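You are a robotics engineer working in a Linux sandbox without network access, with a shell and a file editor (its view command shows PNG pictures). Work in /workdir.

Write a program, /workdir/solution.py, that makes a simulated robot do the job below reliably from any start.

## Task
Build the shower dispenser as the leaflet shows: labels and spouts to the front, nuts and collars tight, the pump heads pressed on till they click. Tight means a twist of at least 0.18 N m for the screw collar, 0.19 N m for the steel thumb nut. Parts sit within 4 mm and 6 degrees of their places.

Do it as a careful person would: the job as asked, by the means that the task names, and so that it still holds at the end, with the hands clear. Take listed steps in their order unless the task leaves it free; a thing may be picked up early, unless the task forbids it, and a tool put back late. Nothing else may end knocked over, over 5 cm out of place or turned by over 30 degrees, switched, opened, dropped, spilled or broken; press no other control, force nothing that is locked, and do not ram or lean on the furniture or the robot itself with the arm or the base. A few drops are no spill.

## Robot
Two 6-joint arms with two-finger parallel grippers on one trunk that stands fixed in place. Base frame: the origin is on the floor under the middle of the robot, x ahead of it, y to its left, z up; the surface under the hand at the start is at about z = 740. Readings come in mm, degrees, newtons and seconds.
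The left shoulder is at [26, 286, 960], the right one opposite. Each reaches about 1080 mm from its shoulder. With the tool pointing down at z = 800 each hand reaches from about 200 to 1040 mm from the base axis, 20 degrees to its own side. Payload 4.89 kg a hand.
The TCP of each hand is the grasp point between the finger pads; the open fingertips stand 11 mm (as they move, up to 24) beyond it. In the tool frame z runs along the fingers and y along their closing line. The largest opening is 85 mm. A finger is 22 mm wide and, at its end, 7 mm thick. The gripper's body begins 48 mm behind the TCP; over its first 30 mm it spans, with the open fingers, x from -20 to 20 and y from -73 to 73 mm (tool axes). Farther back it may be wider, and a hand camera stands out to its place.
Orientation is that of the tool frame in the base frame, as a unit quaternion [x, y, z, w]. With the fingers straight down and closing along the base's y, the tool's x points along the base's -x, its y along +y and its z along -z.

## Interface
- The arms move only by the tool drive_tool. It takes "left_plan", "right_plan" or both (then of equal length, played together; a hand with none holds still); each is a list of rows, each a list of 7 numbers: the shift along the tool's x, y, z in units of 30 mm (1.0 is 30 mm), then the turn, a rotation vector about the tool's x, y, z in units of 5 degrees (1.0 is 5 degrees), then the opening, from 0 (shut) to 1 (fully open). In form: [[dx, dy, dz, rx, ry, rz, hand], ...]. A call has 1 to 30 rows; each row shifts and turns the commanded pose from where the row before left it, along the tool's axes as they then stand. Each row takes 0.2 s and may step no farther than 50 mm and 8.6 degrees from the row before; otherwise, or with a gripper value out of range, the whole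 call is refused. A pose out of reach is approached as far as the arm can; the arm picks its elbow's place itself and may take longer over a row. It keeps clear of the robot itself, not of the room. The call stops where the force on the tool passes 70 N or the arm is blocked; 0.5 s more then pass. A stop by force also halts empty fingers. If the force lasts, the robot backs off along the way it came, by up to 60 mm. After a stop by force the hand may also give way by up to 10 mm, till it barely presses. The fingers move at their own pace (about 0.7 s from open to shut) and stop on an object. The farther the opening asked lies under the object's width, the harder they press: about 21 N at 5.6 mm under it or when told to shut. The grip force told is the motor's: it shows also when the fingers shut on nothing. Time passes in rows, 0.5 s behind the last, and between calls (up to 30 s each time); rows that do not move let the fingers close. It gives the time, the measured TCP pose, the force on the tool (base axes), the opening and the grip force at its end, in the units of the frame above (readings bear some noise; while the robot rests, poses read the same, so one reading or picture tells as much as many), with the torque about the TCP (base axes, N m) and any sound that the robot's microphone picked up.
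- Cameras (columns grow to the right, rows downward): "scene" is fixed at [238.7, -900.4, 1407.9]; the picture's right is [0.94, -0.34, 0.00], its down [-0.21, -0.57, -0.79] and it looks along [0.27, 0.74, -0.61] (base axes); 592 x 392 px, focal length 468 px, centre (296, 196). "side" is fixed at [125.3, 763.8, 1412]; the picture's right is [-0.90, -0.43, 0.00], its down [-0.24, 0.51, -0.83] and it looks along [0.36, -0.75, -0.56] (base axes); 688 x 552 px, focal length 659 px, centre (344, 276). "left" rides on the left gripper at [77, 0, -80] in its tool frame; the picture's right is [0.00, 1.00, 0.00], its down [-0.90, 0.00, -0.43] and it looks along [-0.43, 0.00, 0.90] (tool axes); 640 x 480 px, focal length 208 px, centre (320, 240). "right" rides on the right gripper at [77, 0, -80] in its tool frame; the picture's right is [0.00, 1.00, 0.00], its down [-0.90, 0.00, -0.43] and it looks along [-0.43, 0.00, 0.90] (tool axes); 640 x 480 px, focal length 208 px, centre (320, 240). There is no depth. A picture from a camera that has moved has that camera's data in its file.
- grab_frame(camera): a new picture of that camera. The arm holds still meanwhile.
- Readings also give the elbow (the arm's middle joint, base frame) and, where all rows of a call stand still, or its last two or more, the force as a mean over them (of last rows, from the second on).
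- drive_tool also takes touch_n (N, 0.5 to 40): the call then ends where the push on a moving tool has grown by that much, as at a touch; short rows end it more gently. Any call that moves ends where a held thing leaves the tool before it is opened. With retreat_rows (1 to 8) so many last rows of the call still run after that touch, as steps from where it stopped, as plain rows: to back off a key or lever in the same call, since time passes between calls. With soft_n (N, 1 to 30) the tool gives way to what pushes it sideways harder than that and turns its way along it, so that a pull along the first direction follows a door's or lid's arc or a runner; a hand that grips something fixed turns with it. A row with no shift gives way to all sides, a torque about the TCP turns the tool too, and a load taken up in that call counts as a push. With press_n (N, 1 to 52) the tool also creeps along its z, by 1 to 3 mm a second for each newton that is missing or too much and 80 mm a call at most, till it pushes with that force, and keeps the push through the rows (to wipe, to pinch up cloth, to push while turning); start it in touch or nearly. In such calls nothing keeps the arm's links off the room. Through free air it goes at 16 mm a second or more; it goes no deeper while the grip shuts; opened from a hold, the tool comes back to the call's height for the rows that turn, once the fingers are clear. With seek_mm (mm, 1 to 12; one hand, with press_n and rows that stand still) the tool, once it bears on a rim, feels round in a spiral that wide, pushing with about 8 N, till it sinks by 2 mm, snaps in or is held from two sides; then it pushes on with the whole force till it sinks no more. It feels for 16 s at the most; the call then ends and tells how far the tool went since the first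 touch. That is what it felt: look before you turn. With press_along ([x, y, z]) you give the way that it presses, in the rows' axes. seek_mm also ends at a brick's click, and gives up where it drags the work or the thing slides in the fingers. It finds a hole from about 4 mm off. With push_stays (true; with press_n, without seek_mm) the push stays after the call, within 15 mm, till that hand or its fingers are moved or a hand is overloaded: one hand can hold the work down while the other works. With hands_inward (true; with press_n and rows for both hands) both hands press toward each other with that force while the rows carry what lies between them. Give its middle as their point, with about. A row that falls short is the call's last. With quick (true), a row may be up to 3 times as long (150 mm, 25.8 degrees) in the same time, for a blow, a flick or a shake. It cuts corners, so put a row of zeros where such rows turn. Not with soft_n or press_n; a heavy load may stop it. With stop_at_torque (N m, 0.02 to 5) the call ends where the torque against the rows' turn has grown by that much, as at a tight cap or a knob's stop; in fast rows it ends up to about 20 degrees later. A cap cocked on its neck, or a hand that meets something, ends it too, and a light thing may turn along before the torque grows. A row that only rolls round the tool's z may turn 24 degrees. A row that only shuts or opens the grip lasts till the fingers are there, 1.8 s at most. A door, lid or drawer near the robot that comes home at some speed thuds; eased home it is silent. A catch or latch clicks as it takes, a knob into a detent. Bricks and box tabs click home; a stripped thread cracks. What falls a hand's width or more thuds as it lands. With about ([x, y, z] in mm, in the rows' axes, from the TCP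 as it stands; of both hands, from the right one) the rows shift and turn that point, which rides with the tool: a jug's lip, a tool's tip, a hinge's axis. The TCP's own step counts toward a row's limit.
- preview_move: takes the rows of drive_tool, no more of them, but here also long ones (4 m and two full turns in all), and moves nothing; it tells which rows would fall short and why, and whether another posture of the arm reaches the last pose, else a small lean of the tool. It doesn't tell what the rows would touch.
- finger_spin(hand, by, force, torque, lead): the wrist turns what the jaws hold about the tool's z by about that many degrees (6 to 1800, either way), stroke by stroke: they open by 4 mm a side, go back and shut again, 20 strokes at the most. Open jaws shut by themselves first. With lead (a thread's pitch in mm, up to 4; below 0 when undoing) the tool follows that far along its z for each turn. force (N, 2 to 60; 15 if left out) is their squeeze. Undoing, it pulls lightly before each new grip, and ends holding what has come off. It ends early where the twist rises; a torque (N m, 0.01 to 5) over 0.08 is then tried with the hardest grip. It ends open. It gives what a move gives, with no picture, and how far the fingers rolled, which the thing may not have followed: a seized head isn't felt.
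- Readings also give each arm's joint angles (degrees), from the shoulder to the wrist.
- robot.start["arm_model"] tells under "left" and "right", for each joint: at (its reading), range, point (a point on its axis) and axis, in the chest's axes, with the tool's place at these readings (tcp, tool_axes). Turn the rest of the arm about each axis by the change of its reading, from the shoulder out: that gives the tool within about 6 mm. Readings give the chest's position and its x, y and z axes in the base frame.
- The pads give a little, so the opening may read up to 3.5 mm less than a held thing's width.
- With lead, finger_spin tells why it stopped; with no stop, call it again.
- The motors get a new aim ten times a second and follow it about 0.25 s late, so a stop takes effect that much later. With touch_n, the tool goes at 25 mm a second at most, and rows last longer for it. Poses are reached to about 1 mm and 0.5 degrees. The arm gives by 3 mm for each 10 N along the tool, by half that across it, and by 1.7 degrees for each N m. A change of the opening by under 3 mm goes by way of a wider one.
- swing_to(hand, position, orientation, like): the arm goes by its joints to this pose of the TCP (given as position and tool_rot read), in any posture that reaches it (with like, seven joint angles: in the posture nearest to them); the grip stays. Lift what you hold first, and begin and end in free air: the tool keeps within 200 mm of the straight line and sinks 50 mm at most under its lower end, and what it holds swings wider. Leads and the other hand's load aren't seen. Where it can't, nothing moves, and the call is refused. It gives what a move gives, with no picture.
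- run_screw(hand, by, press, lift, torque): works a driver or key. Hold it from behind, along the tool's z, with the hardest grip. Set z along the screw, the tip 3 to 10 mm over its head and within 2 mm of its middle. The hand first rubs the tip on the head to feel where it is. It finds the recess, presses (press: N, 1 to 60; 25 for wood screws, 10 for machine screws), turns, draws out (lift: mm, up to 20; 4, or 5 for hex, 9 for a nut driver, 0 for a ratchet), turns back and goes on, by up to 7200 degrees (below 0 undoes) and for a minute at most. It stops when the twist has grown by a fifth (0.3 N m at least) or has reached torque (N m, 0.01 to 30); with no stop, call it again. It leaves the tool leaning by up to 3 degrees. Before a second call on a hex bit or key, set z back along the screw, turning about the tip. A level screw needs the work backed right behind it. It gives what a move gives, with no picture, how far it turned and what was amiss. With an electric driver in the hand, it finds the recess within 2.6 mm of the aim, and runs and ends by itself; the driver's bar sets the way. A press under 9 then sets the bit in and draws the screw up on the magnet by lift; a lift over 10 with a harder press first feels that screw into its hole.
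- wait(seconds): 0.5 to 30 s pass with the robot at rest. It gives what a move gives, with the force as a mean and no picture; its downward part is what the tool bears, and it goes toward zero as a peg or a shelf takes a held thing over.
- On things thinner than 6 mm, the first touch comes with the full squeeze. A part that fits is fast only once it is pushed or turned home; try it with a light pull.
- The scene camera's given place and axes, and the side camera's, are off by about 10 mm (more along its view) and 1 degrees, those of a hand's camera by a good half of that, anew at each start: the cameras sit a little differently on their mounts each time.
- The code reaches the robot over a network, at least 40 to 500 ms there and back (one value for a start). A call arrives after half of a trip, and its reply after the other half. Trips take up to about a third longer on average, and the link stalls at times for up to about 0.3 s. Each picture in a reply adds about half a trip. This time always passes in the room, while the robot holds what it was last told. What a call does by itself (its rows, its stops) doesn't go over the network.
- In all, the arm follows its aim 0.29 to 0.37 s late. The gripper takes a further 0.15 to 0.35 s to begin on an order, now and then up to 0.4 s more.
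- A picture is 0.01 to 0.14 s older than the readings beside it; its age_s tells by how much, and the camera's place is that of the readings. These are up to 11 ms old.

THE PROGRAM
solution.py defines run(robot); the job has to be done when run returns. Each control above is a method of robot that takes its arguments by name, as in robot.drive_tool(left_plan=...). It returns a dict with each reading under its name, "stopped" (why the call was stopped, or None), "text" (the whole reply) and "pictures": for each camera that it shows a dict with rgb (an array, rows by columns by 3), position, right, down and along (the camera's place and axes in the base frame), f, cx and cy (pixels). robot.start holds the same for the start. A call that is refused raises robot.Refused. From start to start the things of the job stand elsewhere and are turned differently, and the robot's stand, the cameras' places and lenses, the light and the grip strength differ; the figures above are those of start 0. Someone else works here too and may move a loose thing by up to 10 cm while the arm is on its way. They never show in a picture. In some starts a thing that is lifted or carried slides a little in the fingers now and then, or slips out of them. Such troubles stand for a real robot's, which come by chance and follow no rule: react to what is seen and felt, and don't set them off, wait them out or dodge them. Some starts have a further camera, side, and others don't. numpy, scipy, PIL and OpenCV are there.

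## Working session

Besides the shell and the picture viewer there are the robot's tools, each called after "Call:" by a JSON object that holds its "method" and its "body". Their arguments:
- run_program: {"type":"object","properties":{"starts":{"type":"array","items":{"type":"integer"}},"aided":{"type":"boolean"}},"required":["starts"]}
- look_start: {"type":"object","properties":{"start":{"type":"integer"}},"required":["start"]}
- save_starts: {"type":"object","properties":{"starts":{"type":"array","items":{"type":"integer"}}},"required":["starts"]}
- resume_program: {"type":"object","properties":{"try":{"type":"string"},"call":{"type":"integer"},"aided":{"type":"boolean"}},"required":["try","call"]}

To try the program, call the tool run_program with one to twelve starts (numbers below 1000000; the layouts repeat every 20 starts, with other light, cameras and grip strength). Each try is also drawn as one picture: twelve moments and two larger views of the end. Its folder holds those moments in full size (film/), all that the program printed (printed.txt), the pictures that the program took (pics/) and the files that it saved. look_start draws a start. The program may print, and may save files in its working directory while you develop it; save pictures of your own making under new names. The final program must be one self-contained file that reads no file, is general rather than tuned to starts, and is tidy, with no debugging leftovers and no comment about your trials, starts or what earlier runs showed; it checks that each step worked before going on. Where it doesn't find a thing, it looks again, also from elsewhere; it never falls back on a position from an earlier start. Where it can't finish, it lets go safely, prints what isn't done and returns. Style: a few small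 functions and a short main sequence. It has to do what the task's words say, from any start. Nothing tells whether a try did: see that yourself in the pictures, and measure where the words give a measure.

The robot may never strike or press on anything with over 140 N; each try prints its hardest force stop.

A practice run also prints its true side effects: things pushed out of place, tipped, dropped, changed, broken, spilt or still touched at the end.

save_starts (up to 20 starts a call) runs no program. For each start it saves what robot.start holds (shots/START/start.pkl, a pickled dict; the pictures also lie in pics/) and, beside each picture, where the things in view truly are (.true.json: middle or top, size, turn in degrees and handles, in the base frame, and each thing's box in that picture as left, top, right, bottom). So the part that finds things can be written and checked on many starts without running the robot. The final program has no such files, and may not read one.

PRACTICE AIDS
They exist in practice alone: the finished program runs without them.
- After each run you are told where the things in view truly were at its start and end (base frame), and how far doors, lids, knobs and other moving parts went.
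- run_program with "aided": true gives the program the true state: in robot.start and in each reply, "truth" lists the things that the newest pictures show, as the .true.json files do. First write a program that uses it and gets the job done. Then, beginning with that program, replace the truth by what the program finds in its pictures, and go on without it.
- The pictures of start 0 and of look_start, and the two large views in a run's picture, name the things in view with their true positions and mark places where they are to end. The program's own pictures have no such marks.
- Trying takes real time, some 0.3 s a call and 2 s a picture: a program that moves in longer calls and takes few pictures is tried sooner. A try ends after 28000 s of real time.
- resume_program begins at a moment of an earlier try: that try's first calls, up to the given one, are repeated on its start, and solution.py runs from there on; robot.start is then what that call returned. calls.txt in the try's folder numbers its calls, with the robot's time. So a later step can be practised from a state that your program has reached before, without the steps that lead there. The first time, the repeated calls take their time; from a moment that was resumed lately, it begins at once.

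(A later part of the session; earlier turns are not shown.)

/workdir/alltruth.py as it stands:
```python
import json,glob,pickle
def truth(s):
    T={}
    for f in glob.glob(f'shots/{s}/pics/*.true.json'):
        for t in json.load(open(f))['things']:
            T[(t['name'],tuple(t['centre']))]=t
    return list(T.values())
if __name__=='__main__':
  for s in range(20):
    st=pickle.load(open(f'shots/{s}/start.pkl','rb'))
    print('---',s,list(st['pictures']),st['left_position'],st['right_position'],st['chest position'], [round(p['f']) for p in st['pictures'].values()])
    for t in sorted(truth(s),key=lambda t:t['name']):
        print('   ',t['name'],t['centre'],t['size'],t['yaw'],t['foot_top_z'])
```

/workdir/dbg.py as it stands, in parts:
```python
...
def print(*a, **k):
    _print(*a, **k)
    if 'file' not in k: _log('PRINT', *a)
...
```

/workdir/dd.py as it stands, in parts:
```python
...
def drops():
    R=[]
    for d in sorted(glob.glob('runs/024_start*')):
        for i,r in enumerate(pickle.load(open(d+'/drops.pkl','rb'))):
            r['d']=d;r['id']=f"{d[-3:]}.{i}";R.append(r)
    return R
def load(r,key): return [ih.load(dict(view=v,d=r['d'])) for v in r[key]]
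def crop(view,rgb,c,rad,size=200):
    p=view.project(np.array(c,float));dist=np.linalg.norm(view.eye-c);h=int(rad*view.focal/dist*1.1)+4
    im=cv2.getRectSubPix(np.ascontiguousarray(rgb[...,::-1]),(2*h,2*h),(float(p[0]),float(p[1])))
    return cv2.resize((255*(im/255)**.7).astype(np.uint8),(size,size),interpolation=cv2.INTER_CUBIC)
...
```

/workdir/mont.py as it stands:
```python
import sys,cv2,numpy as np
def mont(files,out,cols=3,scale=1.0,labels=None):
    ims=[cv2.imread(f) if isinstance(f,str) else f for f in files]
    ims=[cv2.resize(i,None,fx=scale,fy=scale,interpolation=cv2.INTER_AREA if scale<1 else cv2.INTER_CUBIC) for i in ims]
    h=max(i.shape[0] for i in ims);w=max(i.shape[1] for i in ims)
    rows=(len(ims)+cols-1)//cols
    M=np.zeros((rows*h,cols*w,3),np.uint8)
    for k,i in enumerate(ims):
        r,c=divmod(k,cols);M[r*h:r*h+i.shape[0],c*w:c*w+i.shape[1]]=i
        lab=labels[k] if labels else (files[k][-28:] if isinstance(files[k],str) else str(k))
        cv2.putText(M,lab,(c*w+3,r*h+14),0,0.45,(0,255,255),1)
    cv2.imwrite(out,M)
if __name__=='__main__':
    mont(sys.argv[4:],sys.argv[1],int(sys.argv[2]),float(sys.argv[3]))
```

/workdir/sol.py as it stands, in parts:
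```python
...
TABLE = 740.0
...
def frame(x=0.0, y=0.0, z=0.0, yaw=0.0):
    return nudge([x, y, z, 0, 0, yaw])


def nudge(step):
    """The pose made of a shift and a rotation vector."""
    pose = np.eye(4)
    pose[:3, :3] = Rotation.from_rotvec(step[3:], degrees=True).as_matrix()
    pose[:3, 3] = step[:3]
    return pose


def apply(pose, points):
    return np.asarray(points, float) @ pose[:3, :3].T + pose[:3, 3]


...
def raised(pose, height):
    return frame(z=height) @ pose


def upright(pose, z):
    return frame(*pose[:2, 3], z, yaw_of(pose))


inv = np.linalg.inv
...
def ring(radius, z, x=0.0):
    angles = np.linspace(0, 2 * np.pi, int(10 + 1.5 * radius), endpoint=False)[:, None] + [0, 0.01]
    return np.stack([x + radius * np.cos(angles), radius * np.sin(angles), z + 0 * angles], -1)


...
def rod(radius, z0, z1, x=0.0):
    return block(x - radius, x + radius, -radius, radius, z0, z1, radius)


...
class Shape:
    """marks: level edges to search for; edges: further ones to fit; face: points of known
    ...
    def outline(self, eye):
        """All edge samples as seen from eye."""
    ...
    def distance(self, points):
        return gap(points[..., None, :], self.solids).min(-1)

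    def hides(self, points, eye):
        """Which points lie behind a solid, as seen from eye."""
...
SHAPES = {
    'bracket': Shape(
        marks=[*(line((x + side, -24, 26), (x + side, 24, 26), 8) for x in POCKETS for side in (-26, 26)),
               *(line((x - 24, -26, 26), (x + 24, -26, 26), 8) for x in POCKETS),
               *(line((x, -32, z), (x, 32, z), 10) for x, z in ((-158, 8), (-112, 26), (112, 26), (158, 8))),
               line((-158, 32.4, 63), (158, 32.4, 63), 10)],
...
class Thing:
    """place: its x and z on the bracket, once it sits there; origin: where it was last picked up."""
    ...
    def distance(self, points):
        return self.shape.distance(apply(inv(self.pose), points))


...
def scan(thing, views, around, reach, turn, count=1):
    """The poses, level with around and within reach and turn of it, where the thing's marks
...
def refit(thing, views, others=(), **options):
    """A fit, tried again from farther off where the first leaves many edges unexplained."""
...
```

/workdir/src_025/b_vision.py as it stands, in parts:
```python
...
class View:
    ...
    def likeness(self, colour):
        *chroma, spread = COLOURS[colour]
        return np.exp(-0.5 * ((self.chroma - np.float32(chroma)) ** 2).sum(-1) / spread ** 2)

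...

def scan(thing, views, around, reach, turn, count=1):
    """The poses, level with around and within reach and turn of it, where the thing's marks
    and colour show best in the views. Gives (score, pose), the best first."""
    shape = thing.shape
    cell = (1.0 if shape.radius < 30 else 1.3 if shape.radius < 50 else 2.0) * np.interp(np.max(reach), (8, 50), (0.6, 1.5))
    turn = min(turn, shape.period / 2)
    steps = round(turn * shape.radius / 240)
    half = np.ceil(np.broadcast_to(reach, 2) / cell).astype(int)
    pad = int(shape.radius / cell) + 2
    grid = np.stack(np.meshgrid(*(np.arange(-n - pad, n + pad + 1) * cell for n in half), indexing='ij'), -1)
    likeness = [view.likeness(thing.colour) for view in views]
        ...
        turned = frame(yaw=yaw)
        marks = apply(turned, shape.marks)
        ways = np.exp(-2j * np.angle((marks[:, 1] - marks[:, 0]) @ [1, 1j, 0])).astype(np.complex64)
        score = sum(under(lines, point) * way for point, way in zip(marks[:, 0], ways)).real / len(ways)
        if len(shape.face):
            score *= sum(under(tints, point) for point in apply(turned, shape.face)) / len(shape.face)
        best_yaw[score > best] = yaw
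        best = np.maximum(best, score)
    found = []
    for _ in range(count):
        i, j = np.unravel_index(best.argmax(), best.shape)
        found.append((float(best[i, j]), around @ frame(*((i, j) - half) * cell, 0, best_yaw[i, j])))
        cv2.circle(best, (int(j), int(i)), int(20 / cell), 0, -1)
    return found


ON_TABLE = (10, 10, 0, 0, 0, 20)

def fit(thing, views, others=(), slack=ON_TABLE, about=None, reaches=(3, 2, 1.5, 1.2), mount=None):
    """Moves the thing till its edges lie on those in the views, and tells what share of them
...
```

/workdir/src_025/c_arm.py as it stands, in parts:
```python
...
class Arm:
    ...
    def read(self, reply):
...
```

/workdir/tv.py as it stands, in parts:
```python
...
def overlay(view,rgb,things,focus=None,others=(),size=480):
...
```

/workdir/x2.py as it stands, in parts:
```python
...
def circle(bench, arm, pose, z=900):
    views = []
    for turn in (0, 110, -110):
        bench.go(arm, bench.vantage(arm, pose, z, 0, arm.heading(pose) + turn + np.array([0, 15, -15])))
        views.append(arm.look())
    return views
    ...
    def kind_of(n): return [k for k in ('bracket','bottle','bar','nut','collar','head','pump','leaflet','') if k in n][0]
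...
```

View /workdir/v/u.png

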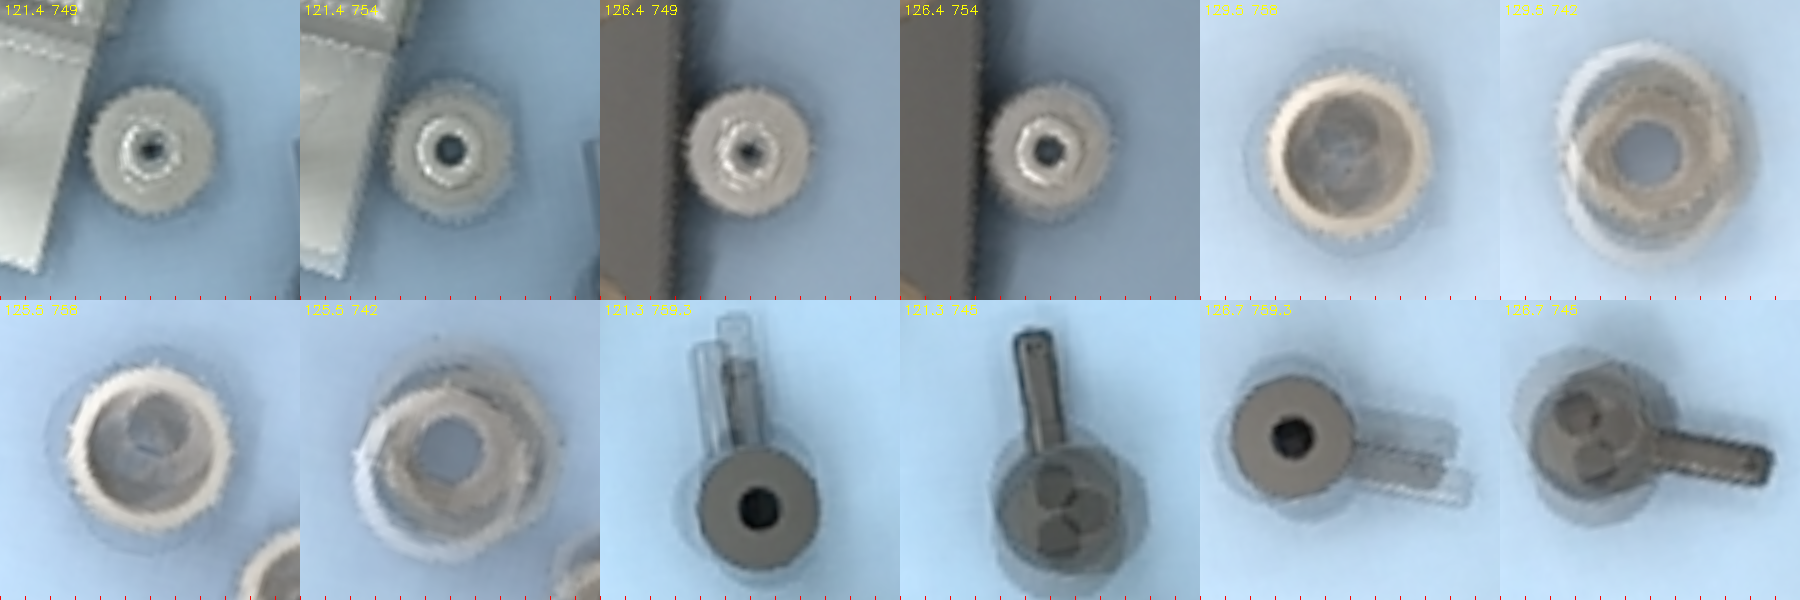

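```bash
cd /workdir && export OMP_NUM_THREADS=1 OPENBLAS_NUM_THREADS=1 && cat > fd1.py <<'E'
import sys,time
from dd import *
from sol import *
from lay import kind_of
import tv
def plus(shape,edges=(),flanks=(),blocks=None):
    return Shape([shape.marks],shape.blocks if blocks is None else blocks,shape.face,[shape.edges,*edges],[*shape.flanks,*flanks],shape.period)
ALL={'bottle':plus(SHAPES['bottle'],flanks=[rod(12.3,87,112)]),
 'nut':plus(SHAPES['nut'],[ring(12.3,5),ring(5.8,0),ring(2.9,0)],[rod(12.5,5,14),rod(5.8,0,5)],[]),
 'collar':plus(SHAPES['collar'],[ring(16.2,0),ring(13,0)],[rod(16.5,0,18)],[]),
 'head':plus(SHAPES['head'],[ring(4.3,0)]),'pump':SHAPES['pump'],'bar':SHAPES['bar']}
def tumbled(shape,tilt):
    """The shape laid over by tilt about its y, seen from above; and the pose that does that."""
    pose=nudge([0,0,0,0,tilt,0])@frame(z=-shape.height/2)
    eye=apply(inv(pose),[0,0,1e4]);edges=shape.outline(eye)
    pose=raised(pose,-apply(pose,np.vstack([edges[:,0],shape.outline(apply(inv(pose),[0,1e4,0]))[:,0]]))[:,2].min())
    marks=apply(pose,edges[~shape.hides(edges[:,0],eye)])
    marks=marks[abs(marks[:,1,2]-marks[:,0,2])<0.8*np.linalg.norm(marks[:,1]-marks[:,0],axis=1)]
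    face=apply(pose,core(shape))
    for p in (marks,face): p[...,2]=3*np.round(p[...,2]/3)
    return Shape([marks],shape.solids,face,period=0 if tilt%180==0 and not shape.period else 360),pose
def core(shape):
    s=shape.solids;ax=s[:,3:6].argmax(1)
    P=[s[i,:3]+np.eye(3)[a]*s[i,3+a]*t for i,a in enumerate(ax) for t in np.linspace(-.8,.8,max(2,int(s[i,3+a]/4)))]
    return np.array(P)
TILTS={'bottle':(0,35,70,90,105),'pump':(70,84,95,115),'nut':(0,90,180),'collar':(0,40,90,140,180),'head':(0,90,-90,180)}
FEET={'bottle':(0,8,20,26),'pump':(0,12,20),'nut':(0,8),'collar':(0,8),'head':(0,8)}
def identify(part,others,views,around,reach,top=8):
    shape=ALL[part.kind];C=[]
    for tilt in TILTS[part.kind]:
        flat,lie=tumbled(shape,tilt)
        for foot in FEET[part.kind]:
            for score,pose in scan(Thing(part.kind,None,part.colour,flat),views,upright(around,TABLE+foot),reach,180,6):
                pose=pose@lie;c=apply(pose,core(shape))
                if min(o.distance(c).min() for o in others)>0: C.append((score,tilt,foot,pose))
    C.sort(key=lambda c:-c[0]);out=[]
    for score,tilt,foot,pose in C[:top]:
        t=Thing(part.kind,pose,part.colour,shape)
        about=frame(*apply(pose,[0,0,shape.height/2]))
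        q=refit(t,views,others,slack=(8,8,8,10,10,10),about=about)
        out.append((q,score,tilt,foot,t))
    return sorted(out,key=lambda o:-o[0]),C
def others_of(r):
    O=[]
    for k,p,c,pl in r['things']:
        t=Thing(k,p,c);t.place=pl;O.append(t)
    return O
def centre(t): return apply(t.pose,[0,{'head':-11.7}.get(t.kind,0),t.shape.height/2])
def tilt180(p): return np.degrees(np.arccos(np.clip(p[2,2],-1,1)))
if __name__=='__main__':
    ims=[];lab=[]
    for r in drops():
        if r['kind'] not in sys.argv[1].split(',') or 'near' not in r: continue
        T=r['truth'][0];L=load(r,'near');views=[l[0] for l in L];t0=time.time()
        out,C=identify(Thing(r['kind'],None,r['colour']),others_of(r),views,frame(*T['centre'])@frame(7,-9),int(sys.argv[2]))
        def f(o): return f"q{o[0]:.2f} s{o[1]:.2f} t{o[2]}+{o[3]} e{np.linalg.norm(centre(o[4])-T['centre']):.0f} T{tilt180(o[4].pose):.0f}"
        print(r['id'],r['kind'],f"z{T['centre'][2]:.0f} t{T['tilt']}",' | '.join(map(f,out[:3])),f'{time.time()-t0:.0f}s',flush=True)
        for v,rgb,_ in L[:2]:
            im=tv.overlay(v,rgb,[out[0][4]],size=260) if out else None
            ims.append(im if im is not None else np.zeros((9,9,3),np.uint8));lab.append(r['id'])
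    mont(ims,f'v/f_{sys.argv[1]}.png',8,1,lab)
E
(python fd1.py bottle,pump 50 > o1.txt 2>&1 &) ; python fd1.py nut,collar,head 50 > o2.txt 2>&1; sleep 45; cat o1.txt o2.txt
```

```text
120.0 bottle z785 t90 q0.75 s0.54 t90+20 e1 T90 | q0.74 s0.41 t70+0 e1 T90 | q0.73 s0.43 t105+8 e1 T91 11s
120.1 pump z768 t94 q0.73 s0.23 t95+20 e1 T94 | q0.62 s0.19 t115+12 e4 T99 | q0.60 s0.20 t115+20 e3 T98 8s
120.5 bottle z765 t90 q0.83 s0.54 t90+0 e1 T88 | q0.80 s0.50 t90+8 e1 T88 | q0.79 s0.36 t105+0 e1 T90 11s
121.0 bottle z765 t90 q0.84 s0.39 t105+0 e1 T90 | q0.84 s0.55 t90+8 e1 T90 | q0.83 s0.61 t90+0 e1 T90 12s
121.1 pump z761 t71 q0.76 s0.32 t70+0 e1 T71 | q0.76 s0.16 t84+20 e1 T71 | q0.74 s0.16 t70+12 e1 T71 8s
121.5 bottle z816 t37 q0.41 s0.20 t90+20 e31 T93 | q0.39 s0.25 t35+20 e8 T34 | q0.39 s0.21 t35+8 e5 T36 13s
122.0 bottle z765 t90 q0.86 s0.40 t105+0 e4 T90 | q0.85 s0.54 t90+8 e4 T90 | q0.85 s0.57 t90+0 e4 T90 12s
122.1 pump z771 t118 q0.73 s0.28 t115+0 e4 T118 | q0.72 s0.22 t115+12 e5 T118 | q0.31 s0.25 t70+0 e73 T66 10s
122.4 bottle z783 t102 q0.77 s0.69 t105+8 e1 T101 | q0.77 s0.52 t105+26 e1 T101 | q0.77 s0.65 t90+20 e1 T102 13s
123.0 bottle z791 t90 q0.71 s0.50 t90+20 e1 T92 | q0.71 s0.41 t105+26 e1 T92 | q0.69 s0.57 t90+26 e1 T90 13s
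123.5 bottle z765 t90 q0.83 s0.62 t90+0 e1 T90 | q0.83 s0.41 t105+8 e1 T90 | q0.82 s0.40 t105+0 e1 T90 10s
125.0 bottle z765 t90 q0.85 s0.39 t105+0 e0 T90 | q0.83 s0.38 t105+8 e0 T90 | q0.82 s0.57 t90+0 e0 T90 12s
125.1 pump z749 t84 q0.75 s0.12 t84+12 e0 T84 | q0.74 s0.23 t84+0 e0 T84 | q0.73 s0.15 t95+0 e0 T84 9s
125.4 bottle z781 t71 q0.73 s0.61 t70+0 e1 T71 | q0.73 s0.46 t70+8 e1 T71 | q0.46 s0.35 t105+0 e27 T108 12s
126.0 bottle z791 t90 q0.77 s0.63 t90+26 e1 T90 | q0.75 s0.41 t105+26 e2 T91 | q0.73 s0.55 t90+20 e1 T90 11s
126.1 pump z749 t84 q0.78 s0.21 t84+12 e0 T84 | q0.78 s0.22 t95+0 e0 T84 | q0.77 s0.16 t84+20 e0 T84 8s
129.0 bottle z784 t103 q0.90 s0.49 t105+8 e1 T103 | q0.89 s0.40 t105+20 e1 T103 | q0.87 s0.49 t90+20 e1 T103 10s
129.1 pump z768 t92 q0.76 s0.20 t95+20 e1 T92 | q0.36 s0.22 t70+12 e19 T64 | q0.33 s0.20 t70+20 e16 T71 10s
120.2 collar z757 t180  2s
120.3 head z758 t0 q0.85 s0.51 t0+8 e1 T1 | q0.83 s0.38 t0+0 e1 T2 | q0.57 s0.32 t180+8 e3 T167 4s
120.4 nut z752 t90 q0.49 s0.21 t0+8 e5 T29 | q0.49 s0.55 t90+8 e28 T95 | q0.47 s0.42 t90+8 e29 T81 4s
120.6 collar z749 t0 q0.90 s0.30 t0+8 e1 T2 | q0.87 s0.58 t0+0 e1 T2 | q0.77 s0.30 t40+0 e1 T11 4s
120.7 head z750 t180 q0.93 s0.62 t180+0 e1 T178 | q0.93 s0.42 t180+8 e0 T178 | q0.68 s0.40 t0+8 e2 T1 3s
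121.2 collar z757 t39 q0.81 s0.28 t0+8 e1 T36 | q0.80 s0.38 t40+0 e1 T41 | q0.70 s0.27 t0+0 e0 T35 4s
121.3 head z750 t180 q0.93 s0.39 t180+8 e0 T179 | q0.92 s0.59 t180+0 e0 T179 | q0.79 s0.33 t0+8 e1 T2 4s
121.4 nut z747 t180 q0.86 s0.57 t180+0 e1 T179 | q0.84 s0.30 t180+8 e1 T177 | q0.76 s0.53 t0+0 e1 T7 4s
121.6 collar z749 t0 q0.90 s0.31 t0+8 e1 T3 | q0.89 s0.55 t0+0 e1 T3 | q0.79 s0.31 t40+0 e0 T3 4s
121.7 head z750 t90 q0.85 s0.44 t90+0 e0 T91 | q0.82 s0.34 t90+8 e3 T91 | q0.63 s0.34 t-90+8 e5 T89 4s
122.2 collar z749 t0 q0.81 s0.54 t0+0 e5 T3 | q0.80 s0.29 t0+8 e5 T3 | q0.75 s0.28 t40+0 e4 T9 4s
122.3 nut z747 t0 q0.82 s0.60 t0+0 e1 T3 | q0.81 s0.42 t0+8 e1 T4 | q0.57 s0.57 t180+0 e2 T167 3s
122.5 collar z756 t90 q0.48 s0.26 t90+8 e9 T84 | q0.45 s0.20 t0+8 e5 T11 | q0.44 s0.25 t90+8 e28 T80 5s
122.6 head z750 t180 q0.83 s0.38 t180+8 e1 T179 | q0.82 s0.55 t180+0 e1 T179 | q0.65 s0.37 t0+0 e2 T2 4s
123.2 collar z757 t90 q0.55 s0.46 t90+8 e56 T86 | q0.53 s0.51 t90+8 e65 T89 | q0.51 s0.46 t90+8 e51 T91 5s
123.3 head z758 t88 q0.82 s0.32 t90+8 e2 T89 | q0.55 s0.23 t180+0 e12 T168 | q0.52 s0.29 t-90+8 e32 T104 5s
123.4 nut z752 t90 q0.56 s0.49 t90+0 e36 T93 | q0.52 s0.39 t90+0 e20 T87 | q0.52 s0.41 t90+8 e58 T94 4s
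123.6 collar z749 t180 q0.91 s0.42 t180+0 e1 T179 | q0.87 s0.37 t180+8 e1 T179 | q0.69 s0.31 t140+0 e4 T161 5s
123.7 head z750 t90 q0.75 s0.41 t90+0 e1 T89 | q0.69 s0.34 t90+8 e1 T89 | q0.52 s0.27 t-90+0 e5 T84 6s
125.2 collar z757 t144 q0.81 s0.44 t140+0 e1 T144 | q0.80 s0.46 t180+8 e2 T147 | q0.79 s0.34 t140+8 e1 T143 5s
125.5 collar z749 t180 q0.89 s0.43 t180+0 e1 T178 | q0.87 s0.46 t140+0 e49 T144 | q0.86 s0.41 t180+8 e1 T178 5s
125.6 head z765 t85 q0.39 s0.35 t-90+0 e73 T102 3s
126.2 collar z749 t0 q0.90 s0.26 t0+8 e1 T2 | q0.87 s0.50 t0+0 e1 T2 | q0.86 s0.27 t40+0 e1 T1 4s
126.3 head z750 t90 q0.77 s0.34 t90+8 e1 T92 | q0.75 s0.44 t90+0 e1 T92 | q0.64 s0.28 t-90+8 e5 T88 6s
126.4 nut z747 t180  1s
126.6 collar z749 t0 q0.92 s0.52 t0+0 e1 T4 | q0.91 s0.29 t0+8 e1 T3 | q0.89 s0.25 t40+0 e46 T1 5s
126.7 head z750 t180 q0.92 s0.58 t180+0 e1 T179 | q0.91 s0.47 t180+8 e1 T179 | q0.68 s0.37 t0+8 e2 T1 4s
129.2 head z750 t180 q0.91 s0.47 t180+8 e0 T179 | q0.90 s0.64 t180+0 e0 T179 | q0.71 s0.44 t0+0 e2 T0 4s
129.3 nut z747 t0 q0.53 s0.19 t90+0 e5 T88 | q0.52 s0.18 t90+8 e6 T87 | q0.38 s0.02 t90+8 e23 T93 4s
129.5 collar z749 t180 q0.89 s0.44 t180+8 e1 T178 | q0.89 s0.46 t180+0 e1 T178 | q0.59 s0.37 t140+0 e2 T163 5s
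129.6 head z750 t0 q0.91 s0.56 t0+8 e1 T1 | q0.90 s0.54 t0+0 e1 T1 | q0.59 s0.39 t180+0 e3 T180 6s
133.2 collar z757 t90 q0.55 s0.22 t90+8 e1 T89 | q0.51 s0.23 t90+0 e3 T84 | q0.45 s0.25 t90+0 e48 T94 6s
133.3 head z750 t180 q0.77 s0.46 t180+0 e0 T180 | q0.77 s0.29 t180+8 e0 T180 | q0.58 s0.27 t0+0 e2 T3 5s
133.4 nut z752 t90 q0.43 s0.17 t0+0 e5 T25 | q0.38 s0.26 t90+8 e11 T92 | q0.37 s0.18 t180+0 e3 T164 4s
133.6 collar z772 t39 q0.68 s0.29 t40+8 e1 T40 | q0.53 s0.30 t90+8 e13 T92 | q0.51 s0.31 t90+8 e57 T85 4s
```

View /workdir/v/f_nut,collar,head.png

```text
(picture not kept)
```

```bash
cd /workdir && export OMP_NUM_THREADS=1 OPENBLAS_NUM_THREADS=1 && tail -9 o1.txt; cat > fd2.py <<'E'
from fd1 import *
R={r['id']:r for r in drops()}
ims=[];lab=[]
for id in ('120.4','123.4','133.4','122.5','123.2','133.2'):
    r=R[id];T=r['truth'][0];L=load(r,'near');views=[l[0] for l in L];shape=ALL[r['kind']];res=[]
    for yaw in range(0,360,30):
        pose=frame(*T['centre'],yaw)@nudge([0,0,0,0,90,0])@frame(z=-shape.height/2)
        t=Thing(r['kind'],pose,'grey',shape);q=fit(t,views,others_of(r),slack=(2,2,.01,0,0,20),about=frame(*T['centre']),reaches=(4,3,2,1.2));res.append((q,yaw,t))
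    res.sort(key=lambda a:-a[0]);print(id,[(round(q,2),round(np.degrees(np.arctan2(t.pose[1,2],t.pose[0,2]))),round(np.linalg.norm(centre(t)-T['centre']),1)) for q,y,t in res[:7]])
    for v,rgb,_ in L: ims.append(tv.overlay(v,rgb,[res[0][2]],size=380));lab.append(id)
    for v,rgb,_ in L:
        ims.append(crop(v,np.uint8(np.dstack([v.likeness('grey')*255]*3)),T['centre'],32,285));lab.append(id)
mont(ims,'v/u.png',6,.8,lab)
E
python fd2.py
```

```text
123.5 bottle z765 t90 q0.83 s0.62 t90+0 e1 T90 | q0.83 s0.41 t105+8 e1 T90 | q0.82 s0.40 t105+0 e1 T90 10s
125.0 bottle z765 t90 q0.85 s0.39 t105+0 e0 T90 | q0.83 s0.38 t105+8 e0 T90 | q0.82 s0.57 t90+0 e0 T90 12s
125.1 pump z749 t84 q0.75 s0.12 t84+12 e0 T84 | q0.74 s0.23 t84+0 e0 T84 | q0.73 s0.15 t95+0 e0 T84 9s
125.4 bottle z781 t71 q0.73 s0.61 t70+0 e1 T71 | q0.73 s0.46 t70+8 e1 T71 | q0.46 s0.35 t105+0 e27 T108 12s
126.0 bottle z791 t90 q0.77 s0.63 t90+26 e1 T90 | q0.75 s0.41 t105+26 e2 T91 | q0.73 s0.55 t90+20 e1 T90 11s
126.1 pump z749 t84 q0.78 s0.21 t84+12 e0 T84 | q0.78 s0.22 t95+0 e0 T84 | q0.77 s0.16 t84+20 e0 T84 8s
129.0 bottle z784 t103 q0.90 s0.49 t105+8 e1 T103 | q0.89 s0.40 t105+20 e1 T103 | q0.87 s0.49 t90+20 e1 T103 10s
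129.1 pump z768 t92 q0.76 s0.20 t95+20 e1 T92 | q0.36 s0.22 t70+12 e19 T64 | q0.33 s0.20 t70+20 e16 T71 10s
129.4 bottle z776 t85 q0.81 s0.33 t105+8 e1 T85 | q0.80 s0.44 t90+8 e1 T84 | q0.80 s0.45 t90+20 e1 T85 11s
120.4 [(np.float64(0.69), -98, np.float64(0.2)), (np.float64(0.55), -114, np.float64(1.6)), (np.float64(0.53), -64, np.float64(1.5)), (np.float64(0.46), 99, np.float64(1.1)), (np.float64(0.44), 23, np.float64(1.1)), (np.float64(0.43), 56, np.float64(0.8)), (np.float64(0.43), -138, np.float64(2.5))]
123.4 [(np.float64(0.64), 69, np.float64(0.3)), (np.float64(0.56), 75, np.float64(0.4)), (np.float64(0.46), 141, np.float64(4.6)), (np.float64(0.45), -11, np.float64(2.0)), (np.float64(0.43), 113, np.float64(2.6)), (np.float64(0.41), -141, np.float64(0.9)), (np.float64(0.41), -133, np.float64(1.2))]
133.4 [(np.float64(0.62), 97, np.float64(0.8)), (np.float64(0.62), 97, np.float64(0.7)), (np.float64(0.39), 59, np.float64(1.5)), (np.float64(0.35), 27, np.float64(3.3)), (np.float64(0.35), -118, np.float64(1.4)), (np.float64(0.34), -97, np.float64(1.7)), (np.float64(0.34), 131, np.float64(1.8))]
122.5 [(np.float64(0.73), -142, np.float64(4.1)), (np.float64(0.63), 38, np.float64(4.1)), (np.float64(0.47), -48, np.float64(3.4)), (np.float64(0.41), 151, np.float64(2.4)), (np.float64(0.4), 62, np.float64(1.2)), (np.float64(0.39), 132, np.float64(2.8)), (np.float64(0.38), -29, np.float64(2.1))]
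123.2 [(np.float64(0.81), -109, np.float64(0.2)), (np.float64(0.81), -109, np.float64(0.2)), (np.float64(0.69), 71, np.float64(0.2)), (np.float64(0.63), 75, np.float64(0.3)), (np.float64(0.41), 116, np.float64(1.7)), (np.float64(0.4), -163, np.float64(0.7)), (np.float64(0.39), -149, np.float64(1.7))]
133.2 [(np.float64(0.58), 164, np.float64(0.7)), (np.float64(0.56), 163, np.float64(0.7)), (np.float64(0.47), -16, np.float64(0.6)), (np.float64(0.46), -16, np.float64(0.6)), (np.float64(0.27), -153, np.float64(1.9)), (np.float64(0.25), 103, np.float64(0.8)), (np.float64(0.24), 120, np.float64(0.1))]
```

View /workdir/v/u.png

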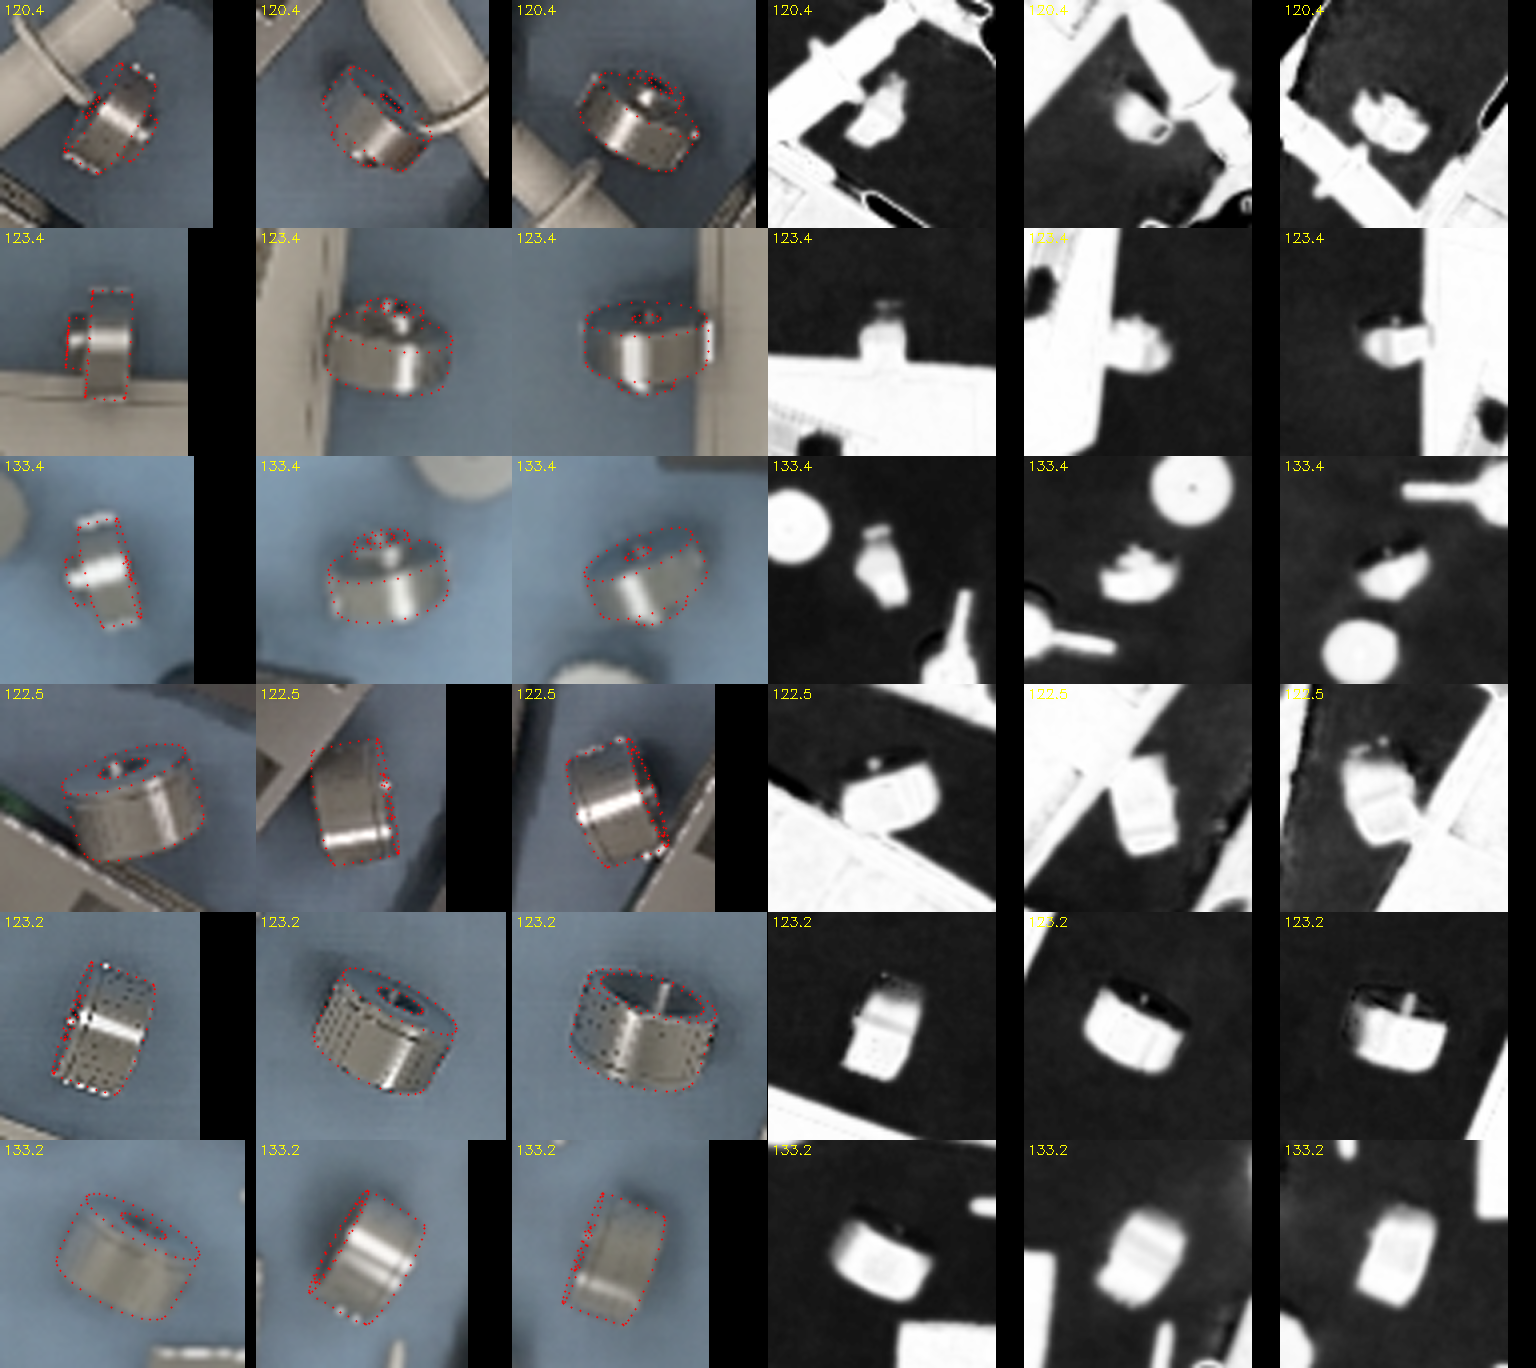

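```bash
cd /workdir && export OMP_NUM_THREADS=1 OPENBLAS_NUM_THREADS=1 && python - <<'E'
import re
s=open('src/b_vision.py').read()
old=s[s.index("def scan("):s.index("ON_TABLE = ")]
new=old.replace("def scan(thing, views, around, reach, turn, count=1):","def scan(thing, views, around, reach, turn):").replace("Gives (score, pose), the best first.","Yields (score, pose), the best first.")
new=new[:new.index("    found = []")]+'''    for _ in range(25):
        i, j = np.unravel_index(best.argmax(), best.shape)
        yield best[i, j], around @ frame(*((i, j) - half) * cell, 0, best_yaw[i, j])
        cv2.circle(best, (int(j), int(i)), int(max(6, min(20, shape.radius / 2)) / cell), 0, -1)


'''
open('scan2.py','w').write("from sol import *\n"+new)
E
cat > fd3.py <<'E'
import sys,time
from fd1 import *
from scan2 import scan
from itertools import islice
def spine(shape): return np.array([(0,0,z) for z in np.linspace(0.3,0.7,5)*shape.height])
def tumbled(shape,tilt):
    pose=nudge([0,0,0,0,tilt,0])@frame(z=-shape.height/2)
    pose=raised(pose,-apply(pose,shape.outline(apply(inv(pose),[0,1e4,0]))[:,0])[:,2].min())
    eye=apply(inv(pose),[0,0,1e4]);edges=shape.outline(eye)
    edges=edges[~shape.hides(edges[:,0]-0.6*(edges[:,0]-[0,0,shape.height/2])/np.linalg.norm(edges[:,0]-[0,0,shape.height/2],axis=1,keepdims=True)*0,eye)]
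    marks=apply(pose,edges)
    marks=marks[abs(marks[:,1,2]-marks[:,0,2])<0.8*np.linalg.norm(marks[:,1]-marks[:,0],axis=1)]
    face=apply(pose,spine(shape))
    for _ in range(3): face[:,2]-=shape.distance(apply(inv(pose),face))
    if tilt%180==0: face=apply(pose,shape.face)
    for p in (marks,face): p[...,2]=2*np.round(p[...,2]/2)
    return Shape([marks],shape.solids,face,period=0 if tilt%180==0 and not shape.period else 360),pose
TILTS={'bottle':(0,35,70,90,105),'pump':(70,84,95,115),'nut':(0,90,180),'collar':(0,40,90,140,180),'head':(0,90,-90,180)}
FEET={'bottle':(0,12,26),'pump':(0,18),'nut':(0,8),'collar':(0,8),'head':(0,8)}
def identify(part,others,views,around,reach,per=3):
    shape=ALL[part.kind];out=[]
    def free(pose): return min(o.distance(apply(pose,spine(shape))).min() for o in others)>2
    for tilt in TILTS[part.kind]:
        flat,lie=tumbled(shape,tilt)
        for foot in FEET[part.kind]:
            peaks=scan(Thing(part.kind,None,part.colour,flat),views,upright(around,TABLE+foot),reach,180)
            for score,pose in islice((p for p in peaks if p[0]>.1 and free(p[1]@lie)),per):
              for flip in (0,180) if tilt==90 and shape.height<30 else (0,):
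                t=Thing(part.kind,pose@frame(yaw=flip)@lie,part.colour,shape)
                q=refit(t,views,others,slack=(8,8,8,10,10,10),about=frame(*apply(t.pose,[0,0,shape.height/2])))
                if free(t.pose): out.append((q,score,tilt,foot,t))
    return sorted(out,key=lambda o:-o[0])
if __name__=='__main__':
    for r in drops():
        if r['kind'] not in sys.argv[1].split(',') or 'near' not in r: continue
        T=r['truth'][0];key=sys.argv[2];L=load(r,key);views=[l[0] for l in L];t0=time.time()
        O=others_of(r)
        # earlier dropped parts, as known obstacles
        for t in r['all']:
            k=kind_of(t['name'])
            if k in ('bottle','pump','nut','collar','head') and np.linalg.norm(np.subtract(t['centre'],T['centre']))>3 and min(o.distance(np.array(t['centre'])) for o in O)>1:
                O.append(Thing('x',frame(*t['centre']),shape=Shape([ring(1,0)],[rod(*{'bottle':(30,-25,25),'pump':(8,-8,8)}.get(k,(15,-9,9)))])))
        out=identify(Thing(r['kind'],None,r['colour']),O,views,*((frame(*T['centre'])@frame(7,-9),50) if key=='near' else (r['drop'],140)))
        err=lambda o: np.linalg.norm(centre(o[4])-T['centre'])
        def f(o): return f"q{o[0]:.2f} s{o[1]:.2f} t{o[2]}+{o[3]} e{err(o):.0f} T{tilt180(o[4].pose):.0f}"
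        good=[o for o in out if err(o)<6 and abs(tilt180(o[4].pose)-T['tilt'])<15];bad=[o for o in out if o not in good]
        print('OK ' if out and out[0] in good else 'BAD',r['id'],r['kind'],f"z{T['centre'][2]:.0f} t{T['tilt']} d{np.linalg.norm(r['drop'][:2,3]-T['centre'][:2]):.0f}",good and f(good[0]),'| wrong:',bad and f(bad[0]),'| far:',[f(o) for o in bad if err(o)>20][:1],f'{time.time()-t0:.0f}s',flush=True)
E
(python fd3.py nut,head near > o1.txt 2>&1 &) ; python fd3.py collar near > o2.txt 2>&1; sleep 20; cat o1.txt o2.txt
```

```text
OK  120.3 head z758 t0 d108 q0.85 s0.52 t0+8 e1 T1 | wrong: q0.55 s0.26 t180+8 e16 T175 | far: ['q0.49 s0.39 t90+0 e23 T94'] 13s
BAD 120.4 nut z752 t90 d86 [] | wrong: q0.59 s0.44 t90+0 e27 T88 | far: ['q0.59 s0.44 t90+0 e27 T88'] 9s
OK  120.7 head z750 t180 d69 q0.93 s0.60 t180+0 e1 T178 | wrong: q0.68 s0.33 t0+8 e2 T1 | far: ['q0.48 s0.30 t-90+0 e61 T87'] 13s
OK  121.3 head z750 t180 d111 q0.93 s0.38 t180+8 e0 T179 | wrong: q0.79 s0.31 t0+8 e1 T2 | far: ['q0.47 s0.22 t90+8 e72 T79'] 11s
OK  121.4 nut z747 t180 d125 q0.87 s0.63 t180+0 e1 T179 | wrong: q0.76 s0.65 t0+0 e1 T7 | far: ['q0.47 s0.32 t90+0 e41 T90'] 10s
OK  121.7 head z750 t90 d73 q0.85 s0.47 t90+0 e0 T91 | wrong: q0.63 s0.17 t-90+8 e20 T85 | far: ['q0.63 s0.17 t-90+8 e20 T85'] 13s
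OK  122.3 nut z747 t0 d164 q0.83 s0.49 t0+8 e1 T2 | wrong: q0.59 s0.15 t0+8 e4 T22 | far: ['q0.52 s0.44 t90+8 e65 T83'] 12s
OK  122.6 head z750 t180 d185 q0.83 s0.36 t180+8 e1 T179 | wrong: q0.61 s0.39 t0+0 e3 T1 | far: ['q0.27 s0.12 t180+0 e28 T174'] 13s
BAD 123.3 head z758 t88 d107 [] | wrong: q0.84 s0.41 t90+0 e9 T88 | far: ['q0.52 s0.41 t90+0 e23 T91'] 12s
BAD 123.4 nut z752 t90 d261 [] | wrong: q0.56 s0.47 t90+8 e37 T93 | far: ['q0.56 s0.47 t90+8 e37 T93'] 14s
OK  123.7 head z750 t90 d165 q0.70 s0.46 t90+0 e2 T89 | wrong: q0.51 s0.22 t0+8 e3 T13 | far: ['q0.49 s0.39 t90+8 e24 T91'] 11s
BAD 125.6 head z765 t85 d8 [] | wrong: q0.49 s0.21 t0+8 e43 T1 | far: ['q0.49 s0.21 t0+8 e43 T1'] 16s
OK  126.3 head z750 t90 d53 q0.77 s0.39 t90+8 e1 T92 | wrong: q0.59 s0.49 t90+0 e24 T88 | far: ['q0.59 s0.49 t90+0 e24 T88'] 13s
BAD 126.4 nut z747 t180 d97 [] | wrong: q0.59 s0.23 t90+0 e5 T90 | far: [] 6s
OK  126.7 head z750 t180 d53 q0.92 s0.55 t180+0 e1 T179 | wrong: q0.68 s0.33 t0+8 e2 T1 | far: ['q0.32 s0.31 t90+8 e23 T95'] 13s
OK  129.2 head z750 t180 d55 q0.91 s0.60 t180+0 e0 T179 | wrong: q0.75 s0.30 t0+8 e2 T1 | far: ['q0.33 s0.17 t90+0 e23 T96'] 15s
BAD 129.3 nut z747 t0 d40 [] | wrong: q0.80 s0.26 t0+8 e1 T16 | far: ['q0.37 s0.18 t90+8 e23 T92'] 11s
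OK  129.6 head z750 t0 d140 q0.91 s0.49 t0+8 e1 T1 | wrong: q0.56 s0.33 t180+0 e4 T163 | far: ['q0.35 s0.13 t0+0 e23 T5'] 16s
OK  133.3 head z750 t180 d97 q0.77 s0.39 t180+0 e0 T180 | wrong: q0.60 s0.22 t0+8 e15 T2 | far: ['q0.30 s0.13 t180+0 e76 T172'] 19s
OK  133.4 nut z752 t90 d49 q0.66 s0.18 t90+0 e1 T92 | wrong: q0.43 s0.16 t0+0 e5 T25 | far: [] 13s
BAD 120.2 collar z757 t180 d28 [] | wrong: [] | far: [] 3s
OK  120.6 collar z749 t0 d116 q0.87 s0.71 t0+0 e1 T2 | wrong: q0.60 s0.34 t180+0 e1 T177 | far: [] 13s
OK  121.2 collar z757 t39 d37 q0.81 s0.34 t0+8 e1 T36 | wrong: q0.55 s0.17 t140+8 e1 T144 | far: ['q0.43 s0.35 t90+0 e47 T87'] 15s
OK  121.6 collar z749 t0 d6 q0.90 s0.41 t0+8 e1 T3 | wrong: q0.59 s0.34 t180+8 e1 T178 | far: [] 15s
OK  122.2 collar z749 t0 d247 q0.83 s0.20 t40+0 e5 T3 | wrong: q0.58 s0.30 t180+8 e5 T175 | far: [] 12s
BAD 122.5 collar z756 t90 d63 q0.41 s0.27 t90+0 e5 T88 | wrong: q0.49 s0.15 t180+0 e6 T168 | far: [] 18s
BAD 123.2 collar z757 t90 d192 [] | wrong: q0.54 s0.49 t90+8 e59 T87 | far: ['q0.54 s0.49 t90+8 e59 T87'] 21s
OK  123.6 collar z749 t180 d93 q0.90 s0.56 t180+0 e1 T179 | wrong: q0.75 s0.38 t0+0 e1 T1 | far: [] 18s
OK  125.2 collar z757 t144 d6 q0.81 s0.35 t140+8 e1 T144 | wrong: q0.57 s0.33 t0+8 e7 T11 | far: [] 20s
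OK  125.5 collar z749 t180 d92 q0.88 s0.65 t180+0 e1 T179 | wrong: q0.71 s0.45 t0+0 e2 T1 | far: [] 18s
OK  126.2 collar z749 t0 d82 q0.90 s0.39 t0+8 e1 T2 | wrong: q0.60 s0.29 t180+0 e2 T177 | far: [] 17s
OK  126.6 collar z749 t0 d249 q0.92 s0.69 t0+0 e1 T4 | wrong: q0.61 s0.34 t180+0 e1 T176 | far: ['q0.33 s0.23 t90+8 e45 T92'] 20s
OK  129.5 collar z749 t180 d55 q0.89 s0.22 t180+0 e1 T178 | wrong: q0.70 s0.48 t0+0 e2 T3 | far: [] 24s
OK  133.2 collar z757 t90 d55 q0.57 s0.23 t90+8 e1 T89 | wrong: q0.51 s0.22 t90+0 e52 T95 | far: ['q0.51 s0.22 t90+0 e52 T95'] 20s
BAD 133.6 collar z772 t39 d28 [] | wrong: q0.64 s0.30 t90+0 e58 T84 | far: ['q0.64 s0.30 t90+0 e58 T84'] 20s
```

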